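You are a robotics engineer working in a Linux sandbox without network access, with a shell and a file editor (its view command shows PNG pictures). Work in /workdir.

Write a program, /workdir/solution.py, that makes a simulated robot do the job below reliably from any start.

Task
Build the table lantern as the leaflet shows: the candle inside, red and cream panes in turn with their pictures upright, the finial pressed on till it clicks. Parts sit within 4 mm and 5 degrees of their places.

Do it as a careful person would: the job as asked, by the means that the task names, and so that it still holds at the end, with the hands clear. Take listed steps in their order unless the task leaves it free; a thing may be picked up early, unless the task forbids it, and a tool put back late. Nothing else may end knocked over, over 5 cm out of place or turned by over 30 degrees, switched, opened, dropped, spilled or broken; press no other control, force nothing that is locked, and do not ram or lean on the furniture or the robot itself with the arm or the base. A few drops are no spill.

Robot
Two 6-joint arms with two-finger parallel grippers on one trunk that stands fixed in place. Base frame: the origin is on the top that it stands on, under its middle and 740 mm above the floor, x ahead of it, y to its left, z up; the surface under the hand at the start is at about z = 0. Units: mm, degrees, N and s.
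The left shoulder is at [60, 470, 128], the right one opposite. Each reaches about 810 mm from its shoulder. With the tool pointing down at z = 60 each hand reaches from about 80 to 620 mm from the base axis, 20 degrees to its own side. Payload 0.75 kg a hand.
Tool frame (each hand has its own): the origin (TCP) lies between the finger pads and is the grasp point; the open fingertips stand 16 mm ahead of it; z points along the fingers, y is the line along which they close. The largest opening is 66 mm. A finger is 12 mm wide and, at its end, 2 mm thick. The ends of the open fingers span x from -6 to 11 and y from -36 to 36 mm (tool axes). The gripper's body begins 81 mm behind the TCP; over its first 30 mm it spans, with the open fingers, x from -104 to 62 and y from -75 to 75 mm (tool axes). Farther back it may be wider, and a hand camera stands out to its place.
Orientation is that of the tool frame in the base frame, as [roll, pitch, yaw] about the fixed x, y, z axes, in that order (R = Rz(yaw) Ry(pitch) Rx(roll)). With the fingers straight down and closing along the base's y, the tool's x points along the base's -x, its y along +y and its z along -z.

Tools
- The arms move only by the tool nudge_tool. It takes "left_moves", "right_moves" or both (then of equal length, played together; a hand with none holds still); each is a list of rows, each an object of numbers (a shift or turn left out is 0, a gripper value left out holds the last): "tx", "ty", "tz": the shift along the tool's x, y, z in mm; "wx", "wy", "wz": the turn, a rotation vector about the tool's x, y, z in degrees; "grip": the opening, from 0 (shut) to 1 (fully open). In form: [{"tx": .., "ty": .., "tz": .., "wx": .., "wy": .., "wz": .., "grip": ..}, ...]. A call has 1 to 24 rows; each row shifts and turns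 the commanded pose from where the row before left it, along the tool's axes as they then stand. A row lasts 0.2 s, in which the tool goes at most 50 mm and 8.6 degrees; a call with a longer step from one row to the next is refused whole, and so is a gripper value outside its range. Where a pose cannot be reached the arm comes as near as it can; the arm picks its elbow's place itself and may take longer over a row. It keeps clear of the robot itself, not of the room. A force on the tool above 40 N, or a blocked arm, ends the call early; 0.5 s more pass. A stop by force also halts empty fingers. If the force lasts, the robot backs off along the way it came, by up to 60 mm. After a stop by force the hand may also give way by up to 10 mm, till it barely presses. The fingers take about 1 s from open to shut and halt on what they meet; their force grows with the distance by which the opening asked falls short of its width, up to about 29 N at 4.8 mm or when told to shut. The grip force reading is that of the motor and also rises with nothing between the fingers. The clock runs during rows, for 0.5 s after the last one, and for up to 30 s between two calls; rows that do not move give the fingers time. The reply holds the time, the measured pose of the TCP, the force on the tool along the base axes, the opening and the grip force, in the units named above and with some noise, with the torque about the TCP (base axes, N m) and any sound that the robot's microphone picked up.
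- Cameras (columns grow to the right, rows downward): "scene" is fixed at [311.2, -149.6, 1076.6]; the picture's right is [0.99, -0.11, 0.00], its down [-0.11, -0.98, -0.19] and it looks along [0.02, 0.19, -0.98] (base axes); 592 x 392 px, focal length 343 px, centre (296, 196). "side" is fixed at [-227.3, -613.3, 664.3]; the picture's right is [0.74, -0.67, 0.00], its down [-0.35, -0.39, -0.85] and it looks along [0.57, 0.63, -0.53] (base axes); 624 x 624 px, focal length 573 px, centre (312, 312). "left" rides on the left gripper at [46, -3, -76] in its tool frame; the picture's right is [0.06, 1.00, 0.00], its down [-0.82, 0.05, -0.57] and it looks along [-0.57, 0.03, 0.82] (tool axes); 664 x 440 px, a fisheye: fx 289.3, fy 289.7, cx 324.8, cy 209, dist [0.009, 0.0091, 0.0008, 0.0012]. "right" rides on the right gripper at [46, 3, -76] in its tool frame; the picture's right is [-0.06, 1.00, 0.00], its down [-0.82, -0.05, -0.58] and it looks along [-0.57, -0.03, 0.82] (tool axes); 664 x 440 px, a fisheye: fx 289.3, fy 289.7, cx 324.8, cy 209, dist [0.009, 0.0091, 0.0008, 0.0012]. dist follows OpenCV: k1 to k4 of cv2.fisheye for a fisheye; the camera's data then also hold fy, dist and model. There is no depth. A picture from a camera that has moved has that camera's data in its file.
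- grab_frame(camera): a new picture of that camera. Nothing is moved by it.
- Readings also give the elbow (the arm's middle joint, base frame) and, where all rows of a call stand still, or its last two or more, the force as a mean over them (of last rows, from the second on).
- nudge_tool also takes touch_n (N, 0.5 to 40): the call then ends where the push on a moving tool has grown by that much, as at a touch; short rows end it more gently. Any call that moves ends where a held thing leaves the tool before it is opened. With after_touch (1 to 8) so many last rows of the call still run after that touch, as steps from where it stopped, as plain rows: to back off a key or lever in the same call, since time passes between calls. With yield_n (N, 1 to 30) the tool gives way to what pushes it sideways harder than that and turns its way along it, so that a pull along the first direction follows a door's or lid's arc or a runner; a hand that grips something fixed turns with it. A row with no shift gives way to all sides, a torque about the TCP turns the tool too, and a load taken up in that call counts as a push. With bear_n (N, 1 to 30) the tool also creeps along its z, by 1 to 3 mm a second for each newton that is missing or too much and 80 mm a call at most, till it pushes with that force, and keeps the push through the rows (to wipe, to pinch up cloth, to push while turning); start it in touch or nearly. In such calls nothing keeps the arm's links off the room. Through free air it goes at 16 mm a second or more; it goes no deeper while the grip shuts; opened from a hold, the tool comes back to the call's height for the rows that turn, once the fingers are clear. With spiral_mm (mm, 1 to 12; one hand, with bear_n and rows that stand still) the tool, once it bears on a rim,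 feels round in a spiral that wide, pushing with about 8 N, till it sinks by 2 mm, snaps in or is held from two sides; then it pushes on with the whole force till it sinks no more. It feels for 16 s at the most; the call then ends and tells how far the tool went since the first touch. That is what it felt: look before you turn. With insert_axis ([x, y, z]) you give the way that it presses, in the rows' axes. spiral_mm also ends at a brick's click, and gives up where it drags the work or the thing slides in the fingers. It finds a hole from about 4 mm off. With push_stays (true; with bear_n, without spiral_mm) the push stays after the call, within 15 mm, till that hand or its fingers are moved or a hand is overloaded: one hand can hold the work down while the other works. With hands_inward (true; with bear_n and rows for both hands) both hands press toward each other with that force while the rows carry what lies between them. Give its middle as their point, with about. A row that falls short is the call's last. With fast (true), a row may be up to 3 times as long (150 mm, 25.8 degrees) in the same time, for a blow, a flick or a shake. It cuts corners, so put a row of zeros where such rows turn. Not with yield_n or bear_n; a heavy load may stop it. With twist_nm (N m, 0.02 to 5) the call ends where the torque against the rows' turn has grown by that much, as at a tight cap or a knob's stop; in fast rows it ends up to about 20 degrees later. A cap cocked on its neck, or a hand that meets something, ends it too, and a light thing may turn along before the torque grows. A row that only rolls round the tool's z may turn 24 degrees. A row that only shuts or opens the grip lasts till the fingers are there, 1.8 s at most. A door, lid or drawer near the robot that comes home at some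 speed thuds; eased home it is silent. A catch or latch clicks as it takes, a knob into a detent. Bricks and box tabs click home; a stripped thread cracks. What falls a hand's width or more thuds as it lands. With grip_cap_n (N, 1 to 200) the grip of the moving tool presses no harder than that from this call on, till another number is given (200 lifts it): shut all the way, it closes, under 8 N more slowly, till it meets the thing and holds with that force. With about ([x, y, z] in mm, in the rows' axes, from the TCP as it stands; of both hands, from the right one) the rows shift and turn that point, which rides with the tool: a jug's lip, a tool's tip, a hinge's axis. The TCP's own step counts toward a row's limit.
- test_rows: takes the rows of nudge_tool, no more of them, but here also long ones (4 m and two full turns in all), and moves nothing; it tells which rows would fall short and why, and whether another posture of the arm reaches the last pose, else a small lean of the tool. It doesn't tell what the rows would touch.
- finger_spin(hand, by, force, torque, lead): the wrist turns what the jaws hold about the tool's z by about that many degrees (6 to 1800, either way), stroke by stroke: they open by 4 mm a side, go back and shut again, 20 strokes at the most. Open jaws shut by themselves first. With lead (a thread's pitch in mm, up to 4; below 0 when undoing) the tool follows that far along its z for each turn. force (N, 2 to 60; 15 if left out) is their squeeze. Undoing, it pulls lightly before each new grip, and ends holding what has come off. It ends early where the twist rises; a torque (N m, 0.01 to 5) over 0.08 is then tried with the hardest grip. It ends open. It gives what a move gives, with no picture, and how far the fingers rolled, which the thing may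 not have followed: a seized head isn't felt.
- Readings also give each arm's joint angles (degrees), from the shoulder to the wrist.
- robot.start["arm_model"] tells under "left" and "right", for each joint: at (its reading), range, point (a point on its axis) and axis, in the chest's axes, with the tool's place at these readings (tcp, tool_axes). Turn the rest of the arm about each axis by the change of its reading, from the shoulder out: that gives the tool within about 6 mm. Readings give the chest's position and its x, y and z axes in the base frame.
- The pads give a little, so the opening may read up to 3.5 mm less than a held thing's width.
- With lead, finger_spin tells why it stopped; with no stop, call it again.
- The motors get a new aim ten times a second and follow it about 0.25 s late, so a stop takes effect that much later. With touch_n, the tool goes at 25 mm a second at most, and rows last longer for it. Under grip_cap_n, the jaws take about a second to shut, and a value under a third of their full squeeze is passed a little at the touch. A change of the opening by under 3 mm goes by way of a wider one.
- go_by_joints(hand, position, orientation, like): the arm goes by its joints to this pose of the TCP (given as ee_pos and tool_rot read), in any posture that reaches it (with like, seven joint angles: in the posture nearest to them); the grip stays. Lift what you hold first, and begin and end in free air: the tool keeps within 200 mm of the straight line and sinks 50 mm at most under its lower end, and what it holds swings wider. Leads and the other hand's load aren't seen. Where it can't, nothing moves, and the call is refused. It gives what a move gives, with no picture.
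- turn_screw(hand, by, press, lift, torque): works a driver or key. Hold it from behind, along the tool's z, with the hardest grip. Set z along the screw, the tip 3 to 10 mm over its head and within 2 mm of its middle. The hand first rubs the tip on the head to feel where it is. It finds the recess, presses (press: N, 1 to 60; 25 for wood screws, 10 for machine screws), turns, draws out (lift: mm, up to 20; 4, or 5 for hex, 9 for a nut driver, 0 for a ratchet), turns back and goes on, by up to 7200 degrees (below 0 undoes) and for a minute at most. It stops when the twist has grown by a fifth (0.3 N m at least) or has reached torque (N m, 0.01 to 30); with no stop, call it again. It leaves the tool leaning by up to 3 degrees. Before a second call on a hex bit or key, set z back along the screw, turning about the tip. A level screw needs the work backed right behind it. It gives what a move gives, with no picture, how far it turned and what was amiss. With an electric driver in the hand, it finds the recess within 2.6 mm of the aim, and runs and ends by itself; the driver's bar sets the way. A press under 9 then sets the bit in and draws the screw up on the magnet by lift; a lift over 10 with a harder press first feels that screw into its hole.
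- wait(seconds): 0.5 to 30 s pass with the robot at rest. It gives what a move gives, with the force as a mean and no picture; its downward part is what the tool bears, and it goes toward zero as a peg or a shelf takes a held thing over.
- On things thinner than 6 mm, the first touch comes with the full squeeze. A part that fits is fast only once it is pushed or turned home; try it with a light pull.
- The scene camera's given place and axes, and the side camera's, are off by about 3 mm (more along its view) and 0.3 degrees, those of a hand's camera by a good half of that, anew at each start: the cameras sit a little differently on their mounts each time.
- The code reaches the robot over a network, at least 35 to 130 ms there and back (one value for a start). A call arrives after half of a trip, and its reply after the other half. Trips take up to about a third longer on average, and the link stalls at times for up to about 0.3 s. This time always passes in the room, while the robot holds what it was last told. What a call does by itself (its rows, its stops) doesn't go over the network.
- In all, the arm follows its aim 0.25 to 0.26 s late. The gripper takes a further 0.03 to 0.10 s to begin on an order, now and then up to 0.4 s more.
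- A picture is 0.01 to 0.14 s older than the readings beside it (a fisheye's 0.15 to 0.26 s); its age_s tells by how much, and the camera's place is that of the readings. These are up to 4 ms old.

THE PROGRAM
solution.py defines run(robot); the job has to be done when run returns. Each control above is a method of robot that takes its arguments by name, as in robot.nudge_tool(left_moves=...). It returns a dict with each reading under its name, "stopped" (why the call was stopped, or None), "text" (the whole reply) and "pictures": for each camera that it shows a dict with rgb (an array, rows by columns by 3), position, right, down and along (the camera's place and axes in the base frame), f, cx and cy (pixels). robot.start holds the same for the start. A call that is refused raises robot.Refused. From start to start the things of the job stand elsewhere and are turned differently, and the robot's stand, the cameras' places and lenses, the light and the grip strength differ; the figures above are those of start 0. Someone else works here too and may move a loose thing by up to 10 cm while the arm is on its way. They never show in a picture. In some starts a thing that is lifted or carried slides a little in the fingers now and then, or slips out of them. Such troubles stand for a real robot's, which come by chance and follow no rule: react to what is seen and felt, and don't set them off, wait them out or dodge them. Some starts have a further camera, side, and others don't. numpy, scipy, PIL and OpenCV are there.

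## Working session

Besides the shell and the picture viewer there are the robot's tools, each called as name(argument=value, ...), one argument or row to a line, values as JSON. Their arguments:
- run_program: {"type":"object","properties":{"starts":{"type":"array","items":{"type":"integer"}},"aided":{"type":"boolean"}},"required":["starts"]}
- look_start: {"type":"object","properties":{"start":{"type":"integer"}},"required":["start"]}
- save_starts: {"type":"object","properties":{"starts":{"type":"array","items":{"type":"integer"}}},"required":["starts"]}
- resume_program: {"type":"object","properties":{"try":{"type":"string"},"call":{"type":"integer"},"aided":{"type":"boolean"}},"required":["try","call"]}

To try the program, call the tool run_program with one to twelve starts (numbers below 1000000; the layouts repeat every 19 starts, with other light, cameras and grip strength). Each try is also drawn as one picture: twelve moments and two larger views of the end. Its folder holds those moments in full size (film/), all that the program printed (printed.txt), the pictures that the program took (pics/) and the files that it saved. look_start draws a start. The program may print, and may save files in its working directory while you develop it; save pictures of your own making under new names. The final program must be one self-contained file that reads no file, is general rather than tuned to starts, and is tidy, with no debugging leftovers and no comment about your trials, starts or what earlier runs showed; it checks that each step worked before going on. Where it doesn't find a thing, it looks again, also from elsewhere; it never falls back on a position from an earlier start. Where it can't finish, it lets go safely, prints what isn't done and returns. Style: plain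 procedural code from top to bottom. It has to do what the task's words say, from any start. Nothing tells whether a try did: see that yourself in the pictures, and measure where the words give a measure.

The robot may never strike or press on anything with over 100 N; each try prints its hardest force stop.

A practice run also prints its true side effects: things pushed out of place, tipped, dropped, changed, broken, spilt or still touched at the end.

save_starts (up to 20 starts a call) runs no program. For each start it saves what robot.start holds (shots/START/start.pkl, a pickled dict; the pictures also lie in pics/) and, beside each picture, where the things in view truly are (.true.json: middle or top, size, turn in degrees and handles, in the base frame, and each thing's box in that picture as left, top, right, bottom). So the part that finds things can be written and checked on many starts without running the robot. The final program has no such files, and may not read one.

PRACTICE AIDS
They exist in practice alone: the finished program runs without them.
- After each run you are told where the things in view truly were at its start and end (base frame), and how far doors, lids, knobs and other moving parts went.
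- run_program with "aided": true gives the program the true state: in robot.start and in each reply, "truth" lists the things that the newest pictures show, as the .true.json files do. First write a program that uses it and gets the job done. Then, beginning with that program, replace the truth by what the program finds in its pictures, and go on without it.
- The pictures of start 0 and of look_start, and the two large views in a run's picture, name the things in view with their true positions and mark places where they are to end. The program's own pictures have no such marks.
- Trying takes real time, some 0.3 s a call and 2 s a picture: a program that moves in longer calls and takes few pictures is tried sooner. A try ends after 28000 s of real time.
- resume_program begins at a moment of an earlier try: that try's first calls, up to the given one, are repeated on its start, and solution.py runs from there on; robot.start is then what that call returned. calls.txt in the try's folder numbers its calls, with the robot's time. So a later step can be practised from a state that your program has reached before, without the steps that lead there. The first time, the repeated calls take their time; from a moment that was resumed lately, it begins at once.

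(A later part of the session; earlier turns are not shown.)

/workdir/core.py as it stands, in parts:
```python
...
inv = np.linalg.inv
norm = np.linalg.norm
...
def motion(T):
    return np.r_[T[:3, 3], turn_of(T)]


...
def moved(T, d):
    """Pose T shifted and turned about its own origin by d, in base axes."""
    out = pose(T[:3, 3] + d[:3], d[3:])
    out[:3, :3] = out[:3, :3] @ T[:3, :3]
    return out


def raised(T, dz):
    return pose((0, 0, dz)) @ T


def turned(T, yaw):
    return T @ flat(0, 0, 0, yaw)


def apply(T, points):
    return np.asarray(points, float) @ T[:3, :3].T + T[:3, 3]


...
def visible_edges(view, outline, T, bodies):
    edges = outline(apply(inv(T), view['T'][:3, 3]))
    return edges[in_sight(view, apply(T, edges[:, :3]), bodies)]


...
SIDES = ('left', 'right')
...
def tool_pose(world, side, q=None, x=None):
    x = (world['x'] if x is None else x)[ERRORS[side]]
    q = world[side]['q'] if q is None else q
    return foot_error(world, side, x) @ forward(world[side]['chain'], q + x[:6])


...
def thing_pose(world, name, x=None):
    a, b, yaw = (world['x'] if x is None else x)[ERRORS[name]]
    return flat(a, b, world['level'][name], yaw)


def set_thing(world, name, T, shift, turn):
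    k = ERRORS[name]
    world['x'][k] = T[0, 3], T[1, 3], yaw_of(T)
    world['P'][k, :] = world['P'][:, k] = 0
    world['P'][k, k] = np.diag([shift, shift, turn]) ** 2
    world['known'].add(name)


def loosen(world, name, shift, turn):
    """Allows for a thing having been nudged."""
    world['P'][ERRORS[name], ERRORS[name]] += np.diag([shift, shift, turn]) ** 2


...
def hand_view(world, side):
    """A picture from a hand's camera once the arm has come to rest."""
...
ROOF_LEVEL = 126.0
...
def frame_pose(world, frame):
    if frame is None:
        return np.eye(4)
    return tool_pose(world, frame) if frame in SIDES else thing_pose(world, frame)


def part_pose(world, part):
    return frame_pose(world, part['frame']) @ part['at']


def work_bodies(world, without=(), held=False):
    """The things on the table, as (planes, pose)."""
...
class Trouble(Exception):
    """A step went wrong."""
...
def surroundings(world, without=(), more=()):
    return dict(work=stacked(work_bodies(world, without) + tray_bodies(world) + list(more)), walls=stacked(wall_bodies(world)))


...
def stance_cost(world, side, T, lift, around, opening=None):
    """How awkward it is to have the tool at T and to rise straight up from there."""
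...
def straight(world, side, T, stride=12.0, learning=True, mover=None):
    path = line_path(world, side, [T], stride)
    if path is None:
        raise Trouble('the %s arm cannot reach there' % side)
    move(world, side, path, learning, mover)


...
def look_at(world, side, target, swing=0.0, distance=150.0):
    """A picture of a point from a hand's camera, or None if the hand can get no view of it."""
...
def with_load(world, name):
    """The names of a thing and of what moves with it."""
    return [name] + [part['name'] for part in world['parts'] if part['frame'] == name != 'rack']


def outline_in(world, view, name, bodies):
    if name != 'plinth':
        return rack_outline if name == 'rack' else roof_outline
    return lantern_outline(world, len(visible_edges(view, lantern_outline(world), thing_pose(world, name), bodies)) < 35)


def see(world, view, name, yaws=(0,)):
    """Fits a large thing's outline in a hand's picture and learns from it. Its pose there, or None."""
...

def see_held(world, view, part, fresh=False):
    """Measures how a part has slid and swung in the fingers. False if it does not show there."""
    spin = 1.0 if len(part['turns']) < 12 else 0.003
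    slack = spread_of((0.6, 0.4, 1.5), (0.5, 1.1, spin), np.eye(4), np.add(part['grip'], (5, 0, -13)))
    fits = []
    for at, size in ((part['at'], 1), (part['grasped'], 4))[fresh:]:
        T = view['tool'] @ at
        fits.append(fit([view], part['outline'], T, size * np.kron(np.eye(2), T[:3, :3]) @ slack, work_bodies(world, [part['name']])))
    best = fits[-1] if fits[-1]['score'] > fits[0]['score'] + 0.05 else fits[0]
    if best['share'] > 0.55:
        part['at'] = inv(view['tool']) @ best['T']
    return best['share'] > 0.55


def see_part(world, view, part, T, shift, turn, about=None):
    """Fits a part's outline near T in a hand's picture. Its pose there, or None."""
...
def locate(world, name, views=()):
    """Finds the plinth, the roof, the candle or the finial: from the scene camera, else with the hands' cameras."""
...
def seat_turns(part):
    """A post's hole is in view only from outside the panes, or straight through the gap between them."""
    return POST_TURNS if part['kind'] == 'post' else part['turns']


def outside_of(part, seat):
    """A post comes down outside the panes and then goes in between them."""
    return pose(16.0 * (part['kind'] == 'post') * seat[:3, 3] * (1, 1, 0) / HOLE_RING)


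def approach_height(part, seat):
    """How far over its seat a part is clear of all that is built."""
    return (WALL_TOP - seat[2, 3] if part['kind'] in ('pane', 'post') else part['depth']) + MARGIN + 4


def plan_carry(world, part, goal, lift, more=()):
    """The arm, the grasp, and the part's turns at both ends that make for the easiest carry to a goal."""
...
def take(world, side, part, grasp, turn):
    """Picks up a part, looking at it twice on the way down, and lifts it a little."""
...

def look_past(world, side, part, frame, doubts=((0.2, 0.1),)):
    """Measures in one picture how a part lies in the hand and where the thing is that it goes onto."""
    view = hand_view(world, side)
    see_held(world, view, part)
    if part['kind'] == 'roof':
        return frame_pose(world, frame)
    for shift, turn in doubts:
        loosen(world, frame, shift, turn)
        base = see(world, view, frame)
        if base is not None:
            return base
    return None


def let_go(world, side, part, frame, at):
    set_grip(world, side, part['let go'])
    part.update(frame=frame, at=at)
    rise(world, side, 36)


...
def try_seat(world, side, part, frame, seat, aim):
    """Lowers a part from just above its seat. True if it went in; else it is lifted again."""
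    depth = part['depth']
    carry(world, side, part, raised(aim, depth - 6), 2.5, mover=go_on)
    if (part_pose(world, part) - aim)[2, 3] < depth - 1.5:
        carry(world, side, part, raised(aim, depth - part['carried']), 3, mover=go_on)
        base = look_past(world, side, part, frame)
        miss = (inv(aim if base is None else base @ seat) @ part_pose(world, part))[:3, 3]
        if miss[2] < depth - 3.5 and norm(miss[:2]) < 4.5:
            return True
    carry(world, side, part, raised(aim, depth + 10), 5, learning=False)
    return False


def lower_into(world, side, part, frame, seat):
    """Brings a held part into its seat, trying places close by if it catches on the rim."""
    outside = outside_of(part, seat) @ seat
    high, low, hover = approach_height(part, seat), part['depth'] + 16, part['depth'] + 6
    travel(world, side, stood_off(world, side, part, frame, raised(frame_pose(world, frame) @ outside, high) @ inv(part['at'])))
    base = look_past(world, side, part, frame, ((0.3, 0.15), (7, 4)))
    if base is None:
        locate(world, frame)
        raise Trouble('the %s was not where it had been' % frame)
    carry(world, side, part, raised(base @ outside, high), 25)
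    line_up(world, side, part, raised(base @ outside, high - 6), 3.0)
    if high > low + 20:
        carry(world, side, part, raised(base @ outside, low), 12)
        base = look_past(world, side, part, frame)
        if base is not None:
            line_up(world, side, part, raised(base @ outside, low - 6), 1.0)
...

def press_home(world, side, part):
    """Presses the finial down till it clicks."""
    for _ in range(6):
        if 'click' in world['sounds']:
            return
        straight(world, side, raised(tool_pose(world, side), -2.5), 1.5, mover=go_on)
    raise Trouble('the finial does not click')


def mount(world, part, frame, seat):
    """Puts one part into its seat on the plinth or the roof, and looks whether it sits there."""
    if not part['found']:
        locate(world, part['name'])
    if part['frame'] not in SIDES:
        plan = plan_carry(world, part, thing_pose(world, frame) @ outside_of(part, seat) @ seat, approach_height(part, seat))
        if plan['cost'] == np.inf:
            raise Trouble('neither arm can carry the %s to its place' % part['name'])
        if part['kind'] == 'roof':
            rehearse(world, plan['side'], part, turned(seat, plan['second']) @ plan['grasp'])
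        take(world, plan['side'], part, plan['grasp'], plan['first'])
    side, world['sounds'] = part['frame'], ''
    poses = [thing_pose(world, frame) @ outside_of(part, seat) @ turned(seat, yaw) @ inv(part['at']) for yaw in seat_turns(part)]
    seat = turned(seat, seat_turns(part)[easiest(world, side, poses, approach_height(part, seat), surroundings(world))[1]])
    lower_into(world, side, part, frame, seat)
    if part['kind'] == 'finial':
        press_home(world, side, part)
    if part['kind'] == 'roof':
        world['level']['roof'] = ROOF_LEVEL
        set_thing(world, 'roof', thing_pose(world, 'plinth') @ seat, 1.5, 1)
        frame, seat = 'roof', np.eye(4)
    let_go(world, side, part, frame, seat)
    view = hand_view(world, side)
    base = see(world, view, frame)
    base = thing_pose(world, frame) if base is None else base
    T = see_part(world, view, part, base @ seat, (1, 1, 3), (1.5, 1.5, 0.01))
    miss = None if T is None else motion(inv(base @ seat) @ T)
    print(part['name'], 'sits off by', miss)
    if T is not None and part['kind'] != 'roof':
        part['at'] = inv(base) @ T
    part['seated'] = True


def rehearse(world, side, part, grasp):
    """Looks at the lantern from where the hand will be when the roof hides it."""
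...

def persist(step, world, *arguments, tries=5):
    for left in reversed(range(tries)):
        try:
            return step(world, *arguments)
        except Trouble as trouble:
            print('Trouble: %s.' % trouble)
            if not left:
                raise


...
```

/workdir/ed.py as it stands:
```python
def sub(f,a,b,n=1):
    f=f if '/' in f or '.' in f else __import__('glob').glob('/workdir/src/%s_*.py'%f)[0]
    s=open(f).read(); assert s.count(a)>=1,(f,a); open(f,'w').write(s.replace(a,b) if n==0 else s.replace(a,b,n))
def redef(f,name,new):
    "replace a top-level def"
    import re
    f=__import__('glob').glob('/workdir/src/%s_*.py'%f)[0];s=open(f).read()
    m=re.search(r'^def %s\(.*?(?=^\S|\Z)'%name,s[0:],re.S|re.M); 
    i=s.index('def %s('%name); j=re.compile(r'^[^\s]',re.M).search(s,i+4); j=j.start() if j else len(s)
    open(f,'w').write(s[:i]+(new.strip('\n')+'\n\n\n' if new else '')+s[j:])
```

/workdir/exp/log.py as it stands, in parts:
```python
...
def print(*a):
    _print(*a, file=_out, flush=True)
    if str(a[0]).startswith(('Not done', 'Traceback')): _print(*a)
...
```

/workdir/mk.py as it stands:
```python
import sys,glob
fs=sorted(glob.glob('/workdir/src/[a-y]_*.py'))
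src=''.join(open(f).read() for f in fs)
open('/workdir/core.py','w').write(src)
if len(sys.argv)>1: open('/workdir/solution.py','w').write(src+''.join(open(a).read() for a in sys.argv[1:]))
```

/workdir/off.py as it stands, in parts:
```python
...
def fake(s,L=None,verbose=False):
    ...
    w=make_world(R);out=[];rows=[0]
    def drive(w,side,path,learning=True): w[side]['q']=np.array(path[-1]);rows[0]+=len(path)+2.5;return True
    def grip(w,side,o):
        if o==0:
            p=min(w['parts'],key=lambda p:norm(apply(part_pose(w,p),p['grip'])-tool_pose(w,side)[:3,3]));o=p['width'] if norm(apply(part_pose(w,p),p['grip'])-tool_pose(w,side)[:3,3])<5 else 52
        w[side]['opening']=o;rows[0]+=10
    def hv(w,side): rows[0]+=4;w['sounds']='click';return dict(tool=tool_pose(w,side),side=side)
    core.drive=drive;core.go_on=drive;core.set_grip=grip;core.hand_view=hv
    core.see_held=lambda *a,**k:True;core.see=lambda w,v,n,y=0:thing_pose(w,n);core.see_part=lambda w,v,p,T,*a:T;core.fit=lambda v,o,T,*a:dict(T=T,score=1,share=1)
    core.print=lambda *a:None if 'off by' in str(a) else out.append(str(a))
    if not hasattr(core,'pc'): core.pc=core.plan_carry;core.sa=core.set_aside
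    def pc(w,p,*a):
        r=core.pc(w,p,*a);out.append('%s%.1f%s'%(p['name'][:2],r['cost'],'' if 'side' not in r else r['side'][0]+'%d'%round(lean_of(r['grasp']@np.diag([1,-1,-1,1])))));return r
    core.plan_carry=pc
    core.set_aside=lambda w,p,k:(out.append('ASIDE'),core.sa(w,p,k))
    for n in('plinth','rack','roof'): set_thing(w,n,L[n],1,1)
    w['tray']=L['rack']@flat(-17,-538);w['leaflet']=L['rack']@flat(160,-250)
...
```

```bash
cd /workdir && cat > f5.py <<'EOF'
from ed import *
sub('j','''def see_held(''','''def see_lantern(world, view):
    """The plinth's pose; where it is out of the picture, a part on it shows that it has not moved."""
    T, bodies = thing_pose(world, 'plinth'), work_bodies(world, with_load(world, 'plinth'), held=True)
    if len(visible_edges(view, outline_in(world, view, 'plinth', bodies), T, bodies)) >= 25:
        base = see(world, view, 'plinth')
        if base is not None:
            return base
    parts = [part for part in world['parts'] if part['frame'] == 'plinth' and part['found']]
    parts.sort(key=lambda part: -len(visible_edges(view, part['outline'], T @ part['at'], work_bodies(world, [part['name']], True))))
    for part in parts[:2]:
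        seen = see_part(world, view, part, T @ part['at'], 0.4, (1.5, 1.5, 0.3))
        if seen is not None and norm((seen - T @ part['at'])[:3, 3]) < 3.5:
            return T
    return None


def see_held(''')
redef('k','look_past','''
def look_past(world, side, part, frame):
    """Measures in one picture how a part lies in the hand and where the thing is that it goes onto."""
    view = hand_view(world, side)
    see_held(world, view, part)
    if part['kind'] == 'roof':
        return frame_pose(world, frame), view
    loosen(world, frame, 0.25, 0.12)
    return see_lantern(world, view) if frame == 'plinth' else see(world, view, frame), view
''')
sub('k',"        base = look_past(world, side, part, frame)\n        miss","        base = look_past(world, side, part, frame)[0]\n        miss")
sub('k',"""    base = look_past(world, side, part, frame, ((0.3, 0.15), (7, 4)))
    if base is None:
""","""    base, view = look_past(world, side, part, frame)
    if base is None:
        loosen(world, frame, 7, 4)
        base = see(world, view, frame)
    if base is None:
""")
sub('k',"base = look_past(world, side, part, frame)\n","base = look_past(world, side, part, frame)[0]\n",0)
redef('k','press_home','''
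def press_home(world, side):
    """Presses the finial down, a little at a time. True once it has clicked."""
    for _ in range(10):
        if 'snap' in world['sounds'] or 'click' in world['sounds']:
            return True
        straight(world, side, raised(tool_pose(world, side), -2.5), 1.5, mover=go_on)
    return False


def seat_miss(world, view, part):
    """How far a hand's picture shows a part to be from its seat, or None if it does not show it there."""
    if part['kind'] == 'roof':
        T, seat = see(world, view, 'roof'), thing_pose(world, 'plinth') @ part['seat']
    else:
        base = see(world, view, part['frame'])
        base = thing_pose(world, part['frame']) if base is None else base
        T = see_part(world, view, part, base @ part['seat'], (0.8, 0.8, 3), (1.5, 1.5, 0.5 if part['kind'] == 'pane' else 0.01))
        seat = base @ part['seat']
        if T is not None:
            part['at'] = inv(base) @ T
    return None if T is None else motion(inv(seat) @ T)


def sits_well(miss):
    return miss is not None and norm(miss[:3]) < 3.5 and norm(miss[3:]) < 4.5


def check_seat(world, side, part):
    """Looks at a part that has been put in place, and again from elsewhere if it seems amiss."""
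    miss = seat_miss(world, hand_view(world, side), part)
    for swing in (0, 50, -50):
        if not sits_well(miss):
            view = look_at(world, side, apply(part_pose(world, part), part['grip']) - (0, 0, 30), swing, 130)
            again = None if view is None else seat_miss(world, view, part)
            miss = miss if again is None else again
    print(part['name'], 'sits off by', miss)
    part['seated'], part['found'] = sits_well(miss), miss is not None
    if not part['seated']:
        raise Trouble('the %s does not sit in its place' % part['name'])
''')
redef('k','mount','''
def mount(world, part, frame, seat):
    """Puts one part into its seat on the plinth or the roof, and looks whether it sits there."""
    if not part['found']:
        locate(world, part['name'])
    lift, outside = approach_height(part, seat), outside_of(part, seat)
    if part['frame'] not in SIDES:
        plan = plan_carry(world, part, thing_pose(world, frame) @ outside @ seat, lift)
        if plan['cost'] == np.inf:
            raise Trouble('neither arm can carry the %s to its place' % part['name'])
        part['seat'] = turned(seat, plan['second'])
        if part['kind'] == 'roof':
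            rehearse(world, plan['side'], part, part['seat'] @ plan['grasp'])
        take(world, plan['side'], part, plan['grasp'], plan['first'])
    side, world['sounds'] = part['frame'], ''
    seats = [part['seat']] + [turned(seat, yaw) for yaw in seat_turns(part)]
    costs = [stance_cost(world, side, thing_pose(world, frame) @ outside @ T @ inv(part['at']), lift, surroundings(world)) for T in seats]
    part['seat'] = seat = seats[0 if costs[0] < min(costs) + 1 else np.argmin(costs)]
    lower_into(world, side, part, frame, seat)
    clicked = part['kind'] != 'finial' or press_home(world, side)
    if part['kind'] == 'roof':
        world['level']['roof'] = ROOF_LEVEL
        set_thing(world, 'roof', thing_pose(world, 'plinth') @ seat, 1.5, 1)
        frame, seat = 'roof', np.eye(4)
    let_go(world, side, part, frame, seat)
    check_seat(world, side, part)
    if not clicked:
        raise Trouble('the finial does not click')
''')
sub('k',"def persist(step, world, *arguments, tries=5):","def persist(step, world, *arguments, tries=7):")
EOF
python3 f5.py; python3 mk.py exp/log.py; sed -i "s/core.see_held=/core.see_lantern=lambda w,v:thing_pose(w,'plinth');core.see_held=/" off.py; python3 off.py 3
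```

```text
3 fi2.0r20 drag[-39.  19.] ca0.1r10 pa0.4l20 pa0.8l20 pa1.2l20 pa0.5l20 pa0.6l20 pa0.2l20 po0.8l28 po1.0l28 po0.2l20 po0.7l20 po1.5l28 po2.1l28 ro0.1r10 fi2.0r20 cpu 8 sim 623
```

run_program(
  starts=[2,7,3,13,10,9,0,12],
  aided=true,
)

```text
start 2: the program ran to its end; ended at 884 s after 670 calls; force stops 0; side effects: none; picture: runs/018_start2/film.png
truly, at the start (base frame, mm): lantern plinth middle [356.0, 37.0, 13.0], turned 84.0 degrees; battery candle middle [235.0, 111.0, 38.0], turned 91.0 degrees; lantern post middle [241.0, 422.0, 69.0], turned -90.0 degrees; red pane middle [346.0, 400.0, 62.0], turned -90.0 degrees; lantern post middle [241.0, 377.0, 69.0], turned -90.0 degrees; cream pane middle [436.0, 400.0, 62.0], turned -90.0 degrees; lantern post middle [241.0, 332.0, 69.0], turned -90.0 degrees; red pane middle [346.0, 310.0, 62.0], turned -90.0 degrees; lantern post middle [241.0, 287.0, 69.0], turned -90.0 degrees; cream pane middle [436.0, 310.0, 62.0], turned -90.0 degrees; lantern post middle [241.0, 242.0, 69.0], turned -90.0 degrees; red pane middle [346.0, 220.0, 62.0], turned -90.0 degrees; lantern post middle [241.0, 197.0, 69.0], turned -90.0 degrees; cream pane middle [436.0, 220.0, 62.0], turned -90.0 degrees; lantern roof middle [346.0, -262.0, 41.0], turned -98.0 degrees; brass finial middle [189.0, -346.0, 25.0], turned -125.0 degrees
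truly, at the end (base frame, mm): lantern plinth middle [284.0, 32.0, 13.0], turned 87.0 degrees; battery candle middle [283.0, 32.0, 48.0], turned 88.0 degrees; lantern post middle [229.0, 68.0, 76.0], turned 117.0 degrees; red pane middle [227.0, 36.0, 67.0], turned -93.0 degrees; lantern post middle [288.0, 98.0, 76.0], turned 147.0 degrees; cream pane middle [259.0, 81.0, 67.0], turned -153.0 degrees; lantern post middle [225.0, 3.0, 76.0], turned 147.0 degrees; red pane middle [315.0, 80.0, 67.0], turned 147.0 degrees; lantern post middle [343.0, 62.0, 76.0], turned 177.0 degrees; cream pane middle [253.0, -14.0, 67.0], turned 147.0 degrees; lantern post middle [280.0, -34.0, 76.0], turned 146.0 degrees; red pane middle [311.0, -21.0, 67.0], turned -153.0 degrees; lantern post middle [339.0, -4.0, 76.0], turned -63.0 degrees; cream pane middle [341.0, 29.0, 67.0], turned -93.0 degrees; lantern roof middle [284.0, 31.0, 162.0], turned -33.0 degrees; brass finial middle [284.0, 31.0, 204.0], turned 38.0 degrees

start 7: the program ran to its end; ended at 871 s after 649 calls; force stops 0; side effects: none; picture: runs/018_start7/film.png
truly, at the start (base frame, mm): lantern plinth middle [252.0, -3.0, 13.0], turned 174.0 degrees; battery candle middle [53.0, -82.0, 38.0], turned 32.0 degrees; lantern post middle [141.0, 372.0, 69.0], turned -90.0 degrees; red pane middle [246.0, 350.0, 62.0], turned -90.0 degrees; lantern post middle [141.0, 327.0, 69.0], turned -90.0 degrees; cream pane middle [336.0, 350.0, 62.0], turned -90.0 degrees; lantern post middle [141.0, 282.0, 69.0], turned -90.0 degrees; red pane middle [246.0, 260.0, 62.0], turned -90.0 degrees; lantern post middle [141.0, 237.0, 69.0], turned -90.0 degrees; cream pane middle [336.0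, 260.0, 62.0], turned -90.0 degrees; lantern post middle [141.0, 192.0, 69.0], turned -90.0 degrees; red pane middle [246.0, 170.0, 62.0], turned -90.0 degrees; lantern post middle [141.0, 147.0, 69.0], turned -90.0 degrees; cream pane middle [336.0, 170.0, 62.0], turned -90.0 degrees; lantern roof middle [273.0, -280.0, 41.0], turned -90.0 degrees; brass finial middle [20.0, -293.0, 20.0], turned -38.0 degrees
truly, at the end (base frame, mm): lantern plinth middle [254.0, 15.0, 13.0], turned 172.0 degrees; battery candle middle [254.0, 14.0, 48.0], turned 21.0 degrees; lantern post middle [229.0, 76.0, 76.0], turned -38.0 degrees; red pane middle [207.0, 52.0, 67.0], turned 52.0 degrees; lantern post middle [188.0, 24.0, 76.0], turned 7.0 degrees; cream pane middle [262.0, 73.0, 67.0], turned 172.0 degrees; lantern post middle [295.0, 67.0, 76.0], turned 21.0 degrees; red pane middle [307.0, 36.0, 67.0], turned 112.0 degrees; lantern post middle [213.0, -37.0, 76.0], turned 22.0 degrees; cream pane middle [201.0, -7.0, 67.0], turned 112.0 degrees; lantern post middle [319.0, 5.0, 76.0], turned -8.0 degrees; red pane middle [245.0, -44.0, 67.0], turned 172.0 degrees; lantern post middle [278.0, -47.0, 76.0], turned -38.0 degrees; cream pane middle [298.0, -21.0, 67.0], turned -128.0 degrees; lantern roof middle [255.0, 14.0, 162.0], turned 172.0 degrees; brass finial middle [255.0, 14.0, 204.0], turned 178.0 degrees

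start 3: the program ran to its end; ended at 926 s after 693 calls; force stops 0; side effects: none; picture: runs/018_start3/film.png
truly, at the start (base frame, mm): lantern plinth middle [289.0, -9.0, 13.0], turned -88.0 degrees; battery candle middle [119.0, 41.0, 38.0], turned 50.0 degrees; lantern post middle [181.0, 363.0, 69.0], turned -88.0 degrees; red pane middle [286.0, 345.0, 62.0], turned -88.0 degrees; lantern post middle [182.0, 318.0, 69.0], turned -88.0 degrees; cream pane middle [376.0, 348.0, 62.0], turned -88.0 degrees; lantern post middle [184.0, 273.0, 69.0], turned -88.0 degrees; red pane middle [290.0, 255.0, 62.0], turned -88.0 degrees; lantern post middle [185.0, 228.0, 69.0], turned -88.0 degrees; cream pane middle [379.0, 258.0, 62.0], turned -88.0 degrees; lantern post middle [187.0, 183.0, 69.0], turned -88.0 degrees; red pane middle [293.0, 165.0, 62.0], turned -88.0 degrees; lantern post middle [189.0, 138.0, 69.0], turned -88.0 degrees; cream pane middle [383.0, 168.0, 62.0], turned -88.0 degrees; lantern roof middle [285.0, -301.0, 41.0], turned -46.0 degrees; brass finial middle [119.0, -317.0, 20.0], turned 167.0 degrees
truly, at the end (base frame, mm): lantern plinth middle [240.0, 13.0, 13.0], turned -85.0 degrees; battery candle middle [239.0, 14.0, 48.0], turned 100.0 degrees; lantern post middle [234.0, 79.0, 76.0], turned -39.0 degrees; red pane middle [207.0, 60.0, 67.0], turned 36.0 degrees; lantern post middle [180.0, 41.0, 76.0], turned 20.0 degrees; cream pane middle [264.0, 65.0, 67.0], turned 155.0 degrees; lantern post middle [294.0, 52.0, 76.0], turned 140.0 degrees; red pane middle [296.0, 19.0, 67.0], turned -85.0 degrees; lantern post middle [186.0, -25.0, 76.0], turned 156.0 degrees; cream pane middle [183.0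, 8.0, 67.0], turned -84.0 degrees; lantern post middle [300.0, -14.0, 76.0], turned -145.0 degrees; red pane middle [215.0, -41.0, 67.0], turned 155.0 degrees; lantern post middle [246.0, -52.0, 76.0], turned 155.0 degrees; cream pane middle [274.0, -35.0, 67.0], turned -145.0 degrees; lantern roof middle [239.0, 14.0, 162.0], turned 35.0 degrees; brass finial middle [239.0, 14.0, 204.0], turned 52.0 degrees

start 13: the program ran to its end; ended at 170 s after 116 calls; force stops 0; side effects: none; picture: runs/018_start13/film.png
truly, at the start (base frame, mm): lantern plinth middle [197.0, -17.0, 13.0], turned 106.0 degrees; battery candle middle [357.0, -7.0, 38.0], turned 83.0 degrees; lantern post middle [177.0, 367.0, 69.0], turned -88.0 degrees; red pane middle [283.0, 348.0, 62.0], turned -88.0 degrees; lantern post middle [178.0, 322.0, 69.0], turned -88.0 degrees; cream pane middle [373.0, 350.0, 62.0], turned -88.0 degrees; lantern post middle [180.0, 277.0, 69.0], turned -88.0 degrees; red pane middle [285.0, 258.0, 62.0], turned -88.0 degrees; lantern post middle [181.0, 232.0, 69.0], turned -88.0 degrees; cream pane middle [375.0, 260.0, 62.0], turned -88.0 degrees; lantern post middle [182.0, 187.0, 69.0], turned -88.0 degrees; red pane middle [288.0, 168.0, 62.0], turned -88.0 degrees; lantern post middle [183.0, 142.0, 69.0], turned -88.0 degrees; cream pane middle [378.0, 170.0, 62.0], turned -88.0 degrees; lantern roof middle [323.0, -280.0, 41.0], turned -90.0 degrees; brass finial middle [85.0, -242.0, 20.0], turned 30.0 degrees
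truly, at the end (base frame, mm): lantern plinth middle [197.0, -17.0, 13.0], turned 106.0 degrees; battery candle middle [197.0, -18.0, 48.0], turned 97.0 degrees; lantern post middle [177.0, 367.0, 69.0], turned -88.0 degrees; red pane middle [283.0, 348.0, 62.0], turned -88.0 degrees; lantern post middle [178.0, 322.0, 69.0], turned -88.0 degrees; cream pane middle [373.0, 350.0, 62.0], turned -88.0 degrees; lantern post middle [180.0, 277.0, 69.0], turned -88.0 degrees; red pane middle [285.0, 258.0, 62.0], turned -88.0 degrees; lantern post middle [181.0, 232.0, 69.0], turned -88.0 degrees; cream pane middle [375.0, 260.0, 62.0], turned -88.0 degrees; lantern post middle [182.0, 187.0, 69.0], turned -88.0 degrees; red pane middle [183.0, -72.0, 67.0], turned 166.0 degrees; lantern post middle [183.0, 142.0, 69.0], turned -88.0 degrees; cream pane middle [378.0, 170.0, 62.0], turned -88.0 degrees; lantern roof middle [323.0, -280.0, 41.0], turned -90.0 degrees; brass finial middle [85.0, -242.0, 20.0], turned 30.0 degrees
Not done: neither arm can carry the red pane 1 to its place

start 10: the program ran to its end; ended at 925 s after 697 calls; force stops 0; side effects: none; picture: runs/018_start10/film.png
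truly, at the start (base frame, mm): lantern plinth middle [385.0, 3.0, 13.0], turned 87.0 degrees; battery candle middle [122.0, -240.0, 38.0], turned 74.0 degrees; lantern post middle [241.0, 372.0, 69.0], turned -90.0 degrees; red pane middle [346.0, 350.0, 62.0], turned -90.0 degrees; lantern post middle [241.0, 327.0, 69.0], turned -90.0 degrees; cream pane middle [436.0, 350.0, 62.0], turned -90.0 degrees; lantern post middle [241.0, 282.0, 69.0], turned -90.0 degrees; red pane middle [346.0, 260.0, 62.0], turned -90.0 degrees; lantern post middle [241.0, 237.0, 69.0], turned -90.0 degrees; cream pane middle [436.0, 260.0, 62.0], turned -90.0 degrees; lantern post middle [241.0, 192.0, 69.0], turned -90.0 degrees; red pane middle [346.0, 170.0, 62.0], turned -90.0 degrees; lantern post middle [241.0, 147.0, 69.0], turned -90.0 degrees; cream pane middle [436.0, 170.0, 62.0], turned -90.0 degrees; lantern roof middle [375.0, -347.0, 41.0], turned 179.0 degrees; brass finial middle [158.0, 43.0, 20.0], turned -41.0 degrees
truly, at the end (base frame, mm): lantern plinth middle [256.0, 13.0, 13.0], turned 89.0 degrees; battery candle middle [255.0, 13.0, 48.0], turned 162.0 degrees; lantern post middle [258.0, 79.0, 76.0], turned -31.0 degrees; red pane middle [286.0, 62.0, 67.0], turned 149.0 degrees; lantern post middle [200.0, 47.0, 76.0], turned -46.0 degrees; cream pane middle [229.0, 61.0, 67.0], turned -151.0 degrees; lantern post middle [314.0, 45.0, 76.0], turned -16.0 degrees; red pane middle [197.0, 14.0, 67.0], turned -91.0 degrees; lantern post middle [198.0, -19.0, 76.0], turned -20.0 degrees; lantern post middle [313.0, -21.0, 76.0], turned -17.0 degrees; red pane middle [283.0, -37.0, 67.0], turned -151.0 degrees; lantern post middle [255.0, -53.0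, 76.0], turned -121.0 degrees; cream pane middle [226.0, -38.0, 67.0], turned 149.0 degrees; lantern roof middle [256.0, 13.0, 162.0], turned -151.0 degrees; brass finial middle [256.0, 13.0, 204.0], turned -115.0 degrees; roof tray middle [324.0, -293.0, 7.0], turned -88.0 degrees

start 9: the program ran to its end; ended at 977 s after 695 calls; force stops 0; side effects: none; picture: runs/018_start9/film.png
truly, at the start (base frame, mm): lantern plinth middle [272.0, -28.0, 13.0], turned -81.0 degrees; battery candle middle [56.0, -157.0, 38.0], turned -116.0 degrees; lantern post middle [141.0, 372.0, 69.0], turned -90.0 degrees; red pane middle [246.0, 350.0, 62.0], turned -90.0 degrees; lantern post middle [141.0, 327.0, 69.0], turned -90.0 degrees; cream pane middle [336.0, 350.0, 62.0], turned -90.0 degrees; lantern post middle [141.0, 282.0, 69.0], turned -90.0 degrees; red pane middle [246.0, 260.0, 62.0], turned -90.0 degrees; lantern post middle [141.0, 237.0, 69.0], turned -90.0 degrees; cream pane middle [336.0, 260.0, 62.0], turned -90.0 degrees; lantern post middle [141.0, 192.0, 69.0], turned -90.0 degrees; red pane middle [246.0, 170.0, 62.0], turned -90.0 degrees; lantern post middle [141.0, 147.0, 69.0], turned -90.0 degrees; cream pane middle [336.0, 170.0, 62.0], turned -90.0 degrees; lantern roof middle [273.0, -280.0, 41.0], turned -90.0 degrees; brass finial middle [81.0, -48.0, 20.0], turned 145.0 degrees
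truly, at the end (base frame, mm): lantern plinth middle [254.0, 13.0, 13.0], turned -80.0 degrees; battery candle middle [254.0, 12.0, 48.0], turned -152.0 degrees; lantern post middle [243.0, 78.0, 76.0], turned -35.0 degrees; red pane middle [218.0, 57.0, 67.0], turned 40.0 degrees; lantern post middle [192.0, 36.0, 76.0], turned 24.0 degrees; cream pane middle [274.0, 66.0, 67.0], turned 160.0 degrees; lantern post middle [305.0, 55.0, 76.0], turned 39.0 degrees; red pane middle [310.0, 22.0, 67.0], turned 100.0 degrees; lantern post middle [203.0, -29.0, 76.0], turned 25.0 degrees; cream pane middle [198.0, 4.0, 67.0], turned -81.0 degrees; lantern post middle [316.0, -10.0, 76.0], turned -5.0 degrees; red pane middle [233.0, -43.0, 67.0], turned -20.0 degrees; lantern post middle [265.0, -52.0, 76.0], turned 10.0 degrees; cream pane middle [289.0, -30.0, 67.0], turned -140.0 degrees; lantern roof middle [255.0, 12.0, 162.0], turned -20.0 degrees; brass finial middle [255.0, 12.0, 204.0], turned 109.0 degrees

start 0: the program ran to its end; ended at 998 s after 710 calls; force stops 0; side effects: none; picture: runs/018_start0/film.png
truly, at the start (base frame, mm): lantern plinth middle [362.0, -28.0, 13.0], turned -86.0 degrees; battery candle middle [194.0, -83.0, 38.0], turned 151.0 degrees; lantern post middle [241.0, 372.0, 69.0], turned -90.0 degrees; red pane middle [346.0, 350.0, 62.0], turned -90.0 degrees; lantern post middle [241.0, 327.0, 69.0], turned -90.0 degrees; cream pane middle [436.0, 350.0, 62.0], turned -90.0 degrees; lantern post middle [241.0, 282.0, 69.0], turned -90.0 degrees; red pane middle [346.0, 260.0, 62.0], turned -90.0 degrees; lantern post middle [241.0, 237.0, 69.0], turned -90.0 degrees; cream pane middle [436.0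, 260.0, 62.0], turned -90.0 degrees; lantern post middle [241.0, 192.0, 69.0], turned -90.0 degrees; red pane middle [346.0, 170.0, 62.0], turned -90.0 degrees; lantern post middle [241.0, 147.0, 69.0], turned -90.0 degrees; cream pane middle [436.0, 170.0, 62.0], turned -90.0 degrees; lantern roof middle [352.0, -305.0, 41.0], turned -93.0 degrees; brass finial middle [193.0, -185.0, 25.0], turned 65.0 degrees
truly, at the end (base frame, mm): lantern plinth middle [257.0, 23.0, 13.0], turned -80.0 degrees; battery candle middle [256.0, 22.0, 48.0], turned 146.0 degrees; lantern post middle [246.0, 88.0, 76.0], turned -20.0 degrees; red pane middle [220.0, 67.0, 67.0], turned -140.0 degrees; lantern post middle [195.0, 46.0, 76.0], turned -36.0 degrees; cream pane middle [277.0, 79.0, 67.0], turned 160.0 degrees; lantern post middle [307.0, 65.0, 76.0], turned -20.0 degrees; red pane middle [313.0, 33.0, 67.0], turned -80.0 degrees; lantern post middle [206.0, -19.0, 76.0], turned -20.0 degrees; cream pane middle [198.0, 12.0, 67.0], turned -80.0 degrees; lantern post middle [319.0, 0.0, 76.0], turned -80.0 degrees; red pane middle [236.0, -33.0, 67.0], turned 160.0 degrees; lantern post middle [268.0, -42.0, 76.0], turned -95.0 degrees; cream pane middle [293.0, -21.0, 67.0], turned -140.0 degrees; lantern roof middle [256.0, 23.0, 162.0], turned -80.0 degrees; brass finial middle [186.0, -179.0, 28.0], turned 90.0 degrees
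Not done: the finial is not where it was

start 12: the program ran to its end; ended at 915 s after 693 calls; force stops 0; side effects: none; picture: runs/018_start12/film.png
truly, at the start (base frame, mm): lantern plinth middle [356.0, 37.0, 13.0], turned -92.0 degrees; battery candle middle [204.0, -277.0, 43.0], turned 103.0 degrees; lantern post middle [241.0, 422.0, 69.0], turned -90.0 degrees; red pane middle [346.0, 400.0, 62.0], turned -90.0 degrees; lantern post middle [241.0, 377.0, 69.0], turned -90.0 degrees; cream pane middle [436.0, 400.0, 62.0], turned -90.0 degrees; lantern post middle [241.0, 332.0, 69.0], turned -90.0 degrees; red pane middle [346.0, 310.0, 62.0], turned -90.0 degrees; lantern post middle [241.0, 287.0, 69.0], turned -90.0 degrees; cream pane middle [436.0, 310.0, 62.0], turned -90.0 degrees; lantern post middle [241.0, 242.0, 69.0], turned -90.0 degrees; red pane middle [346.0, 220.0, 62.0], turned -90.0 degrees; lantern post middle [241.0, 197.0, 69.0], turned -90.0 degrees; cream pane middle [436.0, 220.0, 62.0], turned -90.0 degrees; lantern roof middle [355.0, -248.0, 41.0], turned -97.0 degrees; brass finial middle [219.0, -55.0, 20.0], turned 9.0 degrees
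truly, at the end (base frame, mm): lantern plinth middle [295.0, 39.0, 13.0], turned -89.0 degrees; battery candle middle [295.0, 39.0, 48.0], turned -167.0 degrees; lantern post middle [293.0, 105.0, 76.0], turned 151.0 degrees; red pane middle [265.0, 88.0, 67.0], turned -149.0 degrees; lantern post middle [237.0, 71.0, 76.0], turned 136.0 degrees; cream pane middle [322.0, 89.0, 67.0], turned 151.0 degrees; lantern post middle [351.0, 74.0, 76.0], turned 165.0 degrees; red pane middle [354.0, 40.0, 67.0], turned -89.0 degrees; lantern post middle [238.0, 5.0, 76.0], turned 166.0 degrees; cream pane middle [237.0, 39.0, 67.0], turned -89.0 degrees; lantern post middle [352.0, 7.0, 76.0], turned -149.0 degrees; red pane middle [266.0, -13.0, 67.0], turned 151.0 degrees; lantern post middle [295.0, -26.0, 76.0], turned -119.0 degrees; cream pane middle [325.0, -12.0, 67.0], turned -149.0 degrees; lantern roof middle [295.0, 39.0, 162.0], turned -89.0 degrees; brass finial middle [295.0, 39.0, 204.0], turned 54.0 degrees
```

```bash
cd /workdir && cp core.py core_v018.py && cat > dg.sh <<'EOF'
#!/bin/bash
for r in "$@"; do echo -n "#### $r: "; grep -E "TRUE move|==|Trouble|!!|try ->|locate|Not done|Error" runs/$r/log.txt | sed 's/^ *[0-9.]* *try -> True/T/; s/^ *[0-9.]* *try -> False/F/; s/^ *[0-9.]* == mount \(.\)\(.\).*/\1\2:/; s/^ *[0-9.]* !! None | snap.*/snap/; s/^ *[0-9.]* locate \(..\).*/L\1/; s/^Trouble: \(.*\)/<\1>/' | tr '\n' ' ' | sed 's/  */ /g; s/: /:/g; s/\([TF]\) \([TF]\)/\1\2/g;s/\([TF]\) \([TF]\)/\1\2/g'; echo; done
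EOF
./dg.sh $(cd runs; ls -d 018*); grep -h "sits off" runs/018*/log.txt | grep -v None | tr -d '[]' | awk '{n=NF; s=sqrt($(n-5)^2+$(n-4)^2+$(n-3)^2); r=sqrt($(n-2)^2+$(n-1)^2+$n^2); if(s>2||r>2.5) print}'
```

```text
#### 018_start0: Lpl Lro Lfi Lca 108.2 TRUE move lantern plinth [362.0, -28.0, 13.0] -86.0 -> [257.0, 23.0, 13.0] -80.0 0 ca:T re:T re:FFT re:T cr:T cr:FT cr:T po:<the post 1 is not where it was.> po:<the post 1 is not where it was.> po:<the post 1 is not where it was.> po:T po:T po:T po:T po:T po:T ro:T fi:<the finial slipped out of the fingers.> fi:Lfi 917.6 !! stopped in row 2 (right hand):the held thing left the tool; the commanded pose is now the measured one | None [[0.6, -0.2, 0.0], [0.5, 0.3, 3.2]] [22.4, 0.0] <the right arm was held up (stopped in row 2 (right hand):the held thing left the tool; the commanded pose is now the measured one).> fi:Lfi 921.2 TRUE move brass finial [193.0, -185.0, 25.0] 65.0 -> [186.0, -179.0, 28.0] 90.0 33 <the finial is not where it was.> fi:Lfi <the finial is not where it was.> fi:Lfi <the finial is not where it was.> fi:Lfi <the finial is not where it was.> fi:Lfi <the finial is not where it was.> Not done:the finial is not where it was 
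#### 018_start10: Lpl Lro Lfi Lca 110.8 TRUE move lantern plinth [385.0, 3.0, 13.0] 87.0 -> [256.0, 13.0, 13.0] 89.0 0 110.8 == set_aside finial ca:153.3 TRUE move brass finial [102.0, 128.0, 50.0] -130.0 -> [101.0, 126.0, 20.0] -130.0 0 T re:T re:T re:T cr:T cr:T cr:T po:<the post 1 is not where it was.> po:T po:T po:T po:FT po:T po:T ro:T fi:T snap 920.0 TRUE move brass finial [256.0, 15.0, 206.0] -116.0 -> [256.0, 13.0, 204.0] -115.0 0 
#### 018_start12: Lpl Lro Lfi Lca 104.8 TRUE move lantern plinth [356.0, 37.0, 13.0] -92.0 -> [295.0, 39.0, 13.0] -89.0 0 104.8 == set_aside finial ca:145.5 TRUE move brass finial [120.0, -117.0, 48.0] 24.0 -> [123.0, -117.0, 20.0] 23.0 0 T 182.4 TRUE move battery candle [295.0, 39.0, 50.0] -167.0 -> [295.0, 39.0, 48.0] -167.0 0 re:T re:T re:FT cr:T cr:T cr:T po:T po:T po:T po:T po:T po:T ro:T fi:T snap 910.4 TRUE move brass finial [294.0, 39.0, 206.0] 54.0 -> [295.0, 39.0, 204.0] 54.0 0 
#### 018_start13: Lpl Lro Lfi Lca ca:T re:T re:<neither arm can carry the red pane 1 to its place.> re:<neither arm can carry the red pane 1 to its place.> re:<neither arm can carry the red pane 1 to its place.> re:<neither arm can carry the red pane 1 to its place.> re:<neither arm can carry the red pane 1 to its place.> re:<neither arm can carry the red pane 1 to its place.> re:<neither arm can carry the red pane 1 to its place.> Not done:neither arm can carry the red pane 1 to its place 
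#### 018_start2: Lpl Lro Lfi Lca 68.0 == set_aside candle 112.8 TRUE move battery candle [135.0, 137.0, 63.0] 106.0 -> [139.0, 137.0, 38.0] 105.0 0 139.2 TRUE move lantern plinth [356.0, 37.0, 13.0] 84.0 -> [284.0, 32.0, 13.0] 87.0 0 ca:T re:T re:T re:T cr:T cr:T cr:T po:T po:FT po:FT po:T po:T po:T ro:T 829.3 TRUE move lantern roof [285.0, 31.0, 165.0] -33.0 -> [284.0, 32.0, 162.0] -33.0 0 fi:T snap 
#### 018_start3: Lpl Lro Lfi Lca 99.4 TRUE move lantern plinth [289.0, -9.0, 13.0] -88.0 -> [240.0, 13.0, 13.0] -85.0 0 ca:T re:FFT re:FT re:T cr:T cr:T cr:T po:T po:T po:T po:T po:T po:T ro:T fi:T snap 
#### 018_start7: Lpl Lro Lfi Lca 101.7 TRUE move lantern plinth [252.0, -3.0, 13.0] 174.0 -> [254.0, 15.0, 13.0] 172.0 0 ca:T re:FFT re:T re:T cr:T cr:T cr:T po:T po:T po:T po:T po:T po:T ro:T 821.9 TRUE move lantern roof [256.0, 14.0, 164.0] 172.0 -> [255.0, 14.0, 162.0] 172.0 0 fi:T snap 
#### 018_start9: Lpl Lro Lfi Lca 102.0 TRUE move lantern plinth [272.0, -28.0, 13.0] -81.0 -> [254.0, 13.0, 13.0] -80.0 0 ca:T re:T re:T re:T cr:T cr:T cr:T po:FT po:T po:T po:T po:T po:T ro:T 929.6 TRUE move lantern roof [255.0, 11.0, 164.0] -20.0 -> [255.0, 12.0, 162.0] -20.0 0 fi:T snap 972.0 TRUE move brass finial [256.0, 10.0, 206.0] 109.0 -> [255.0, 12.0, 204.0] 109.0 0 
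post 6 sits off by  1.1   0.48 -2.37 -0.11 -0.09  0.02
post 6 sits off by  0.96  0.75 -2.11  0.33  0.52  0.04
```

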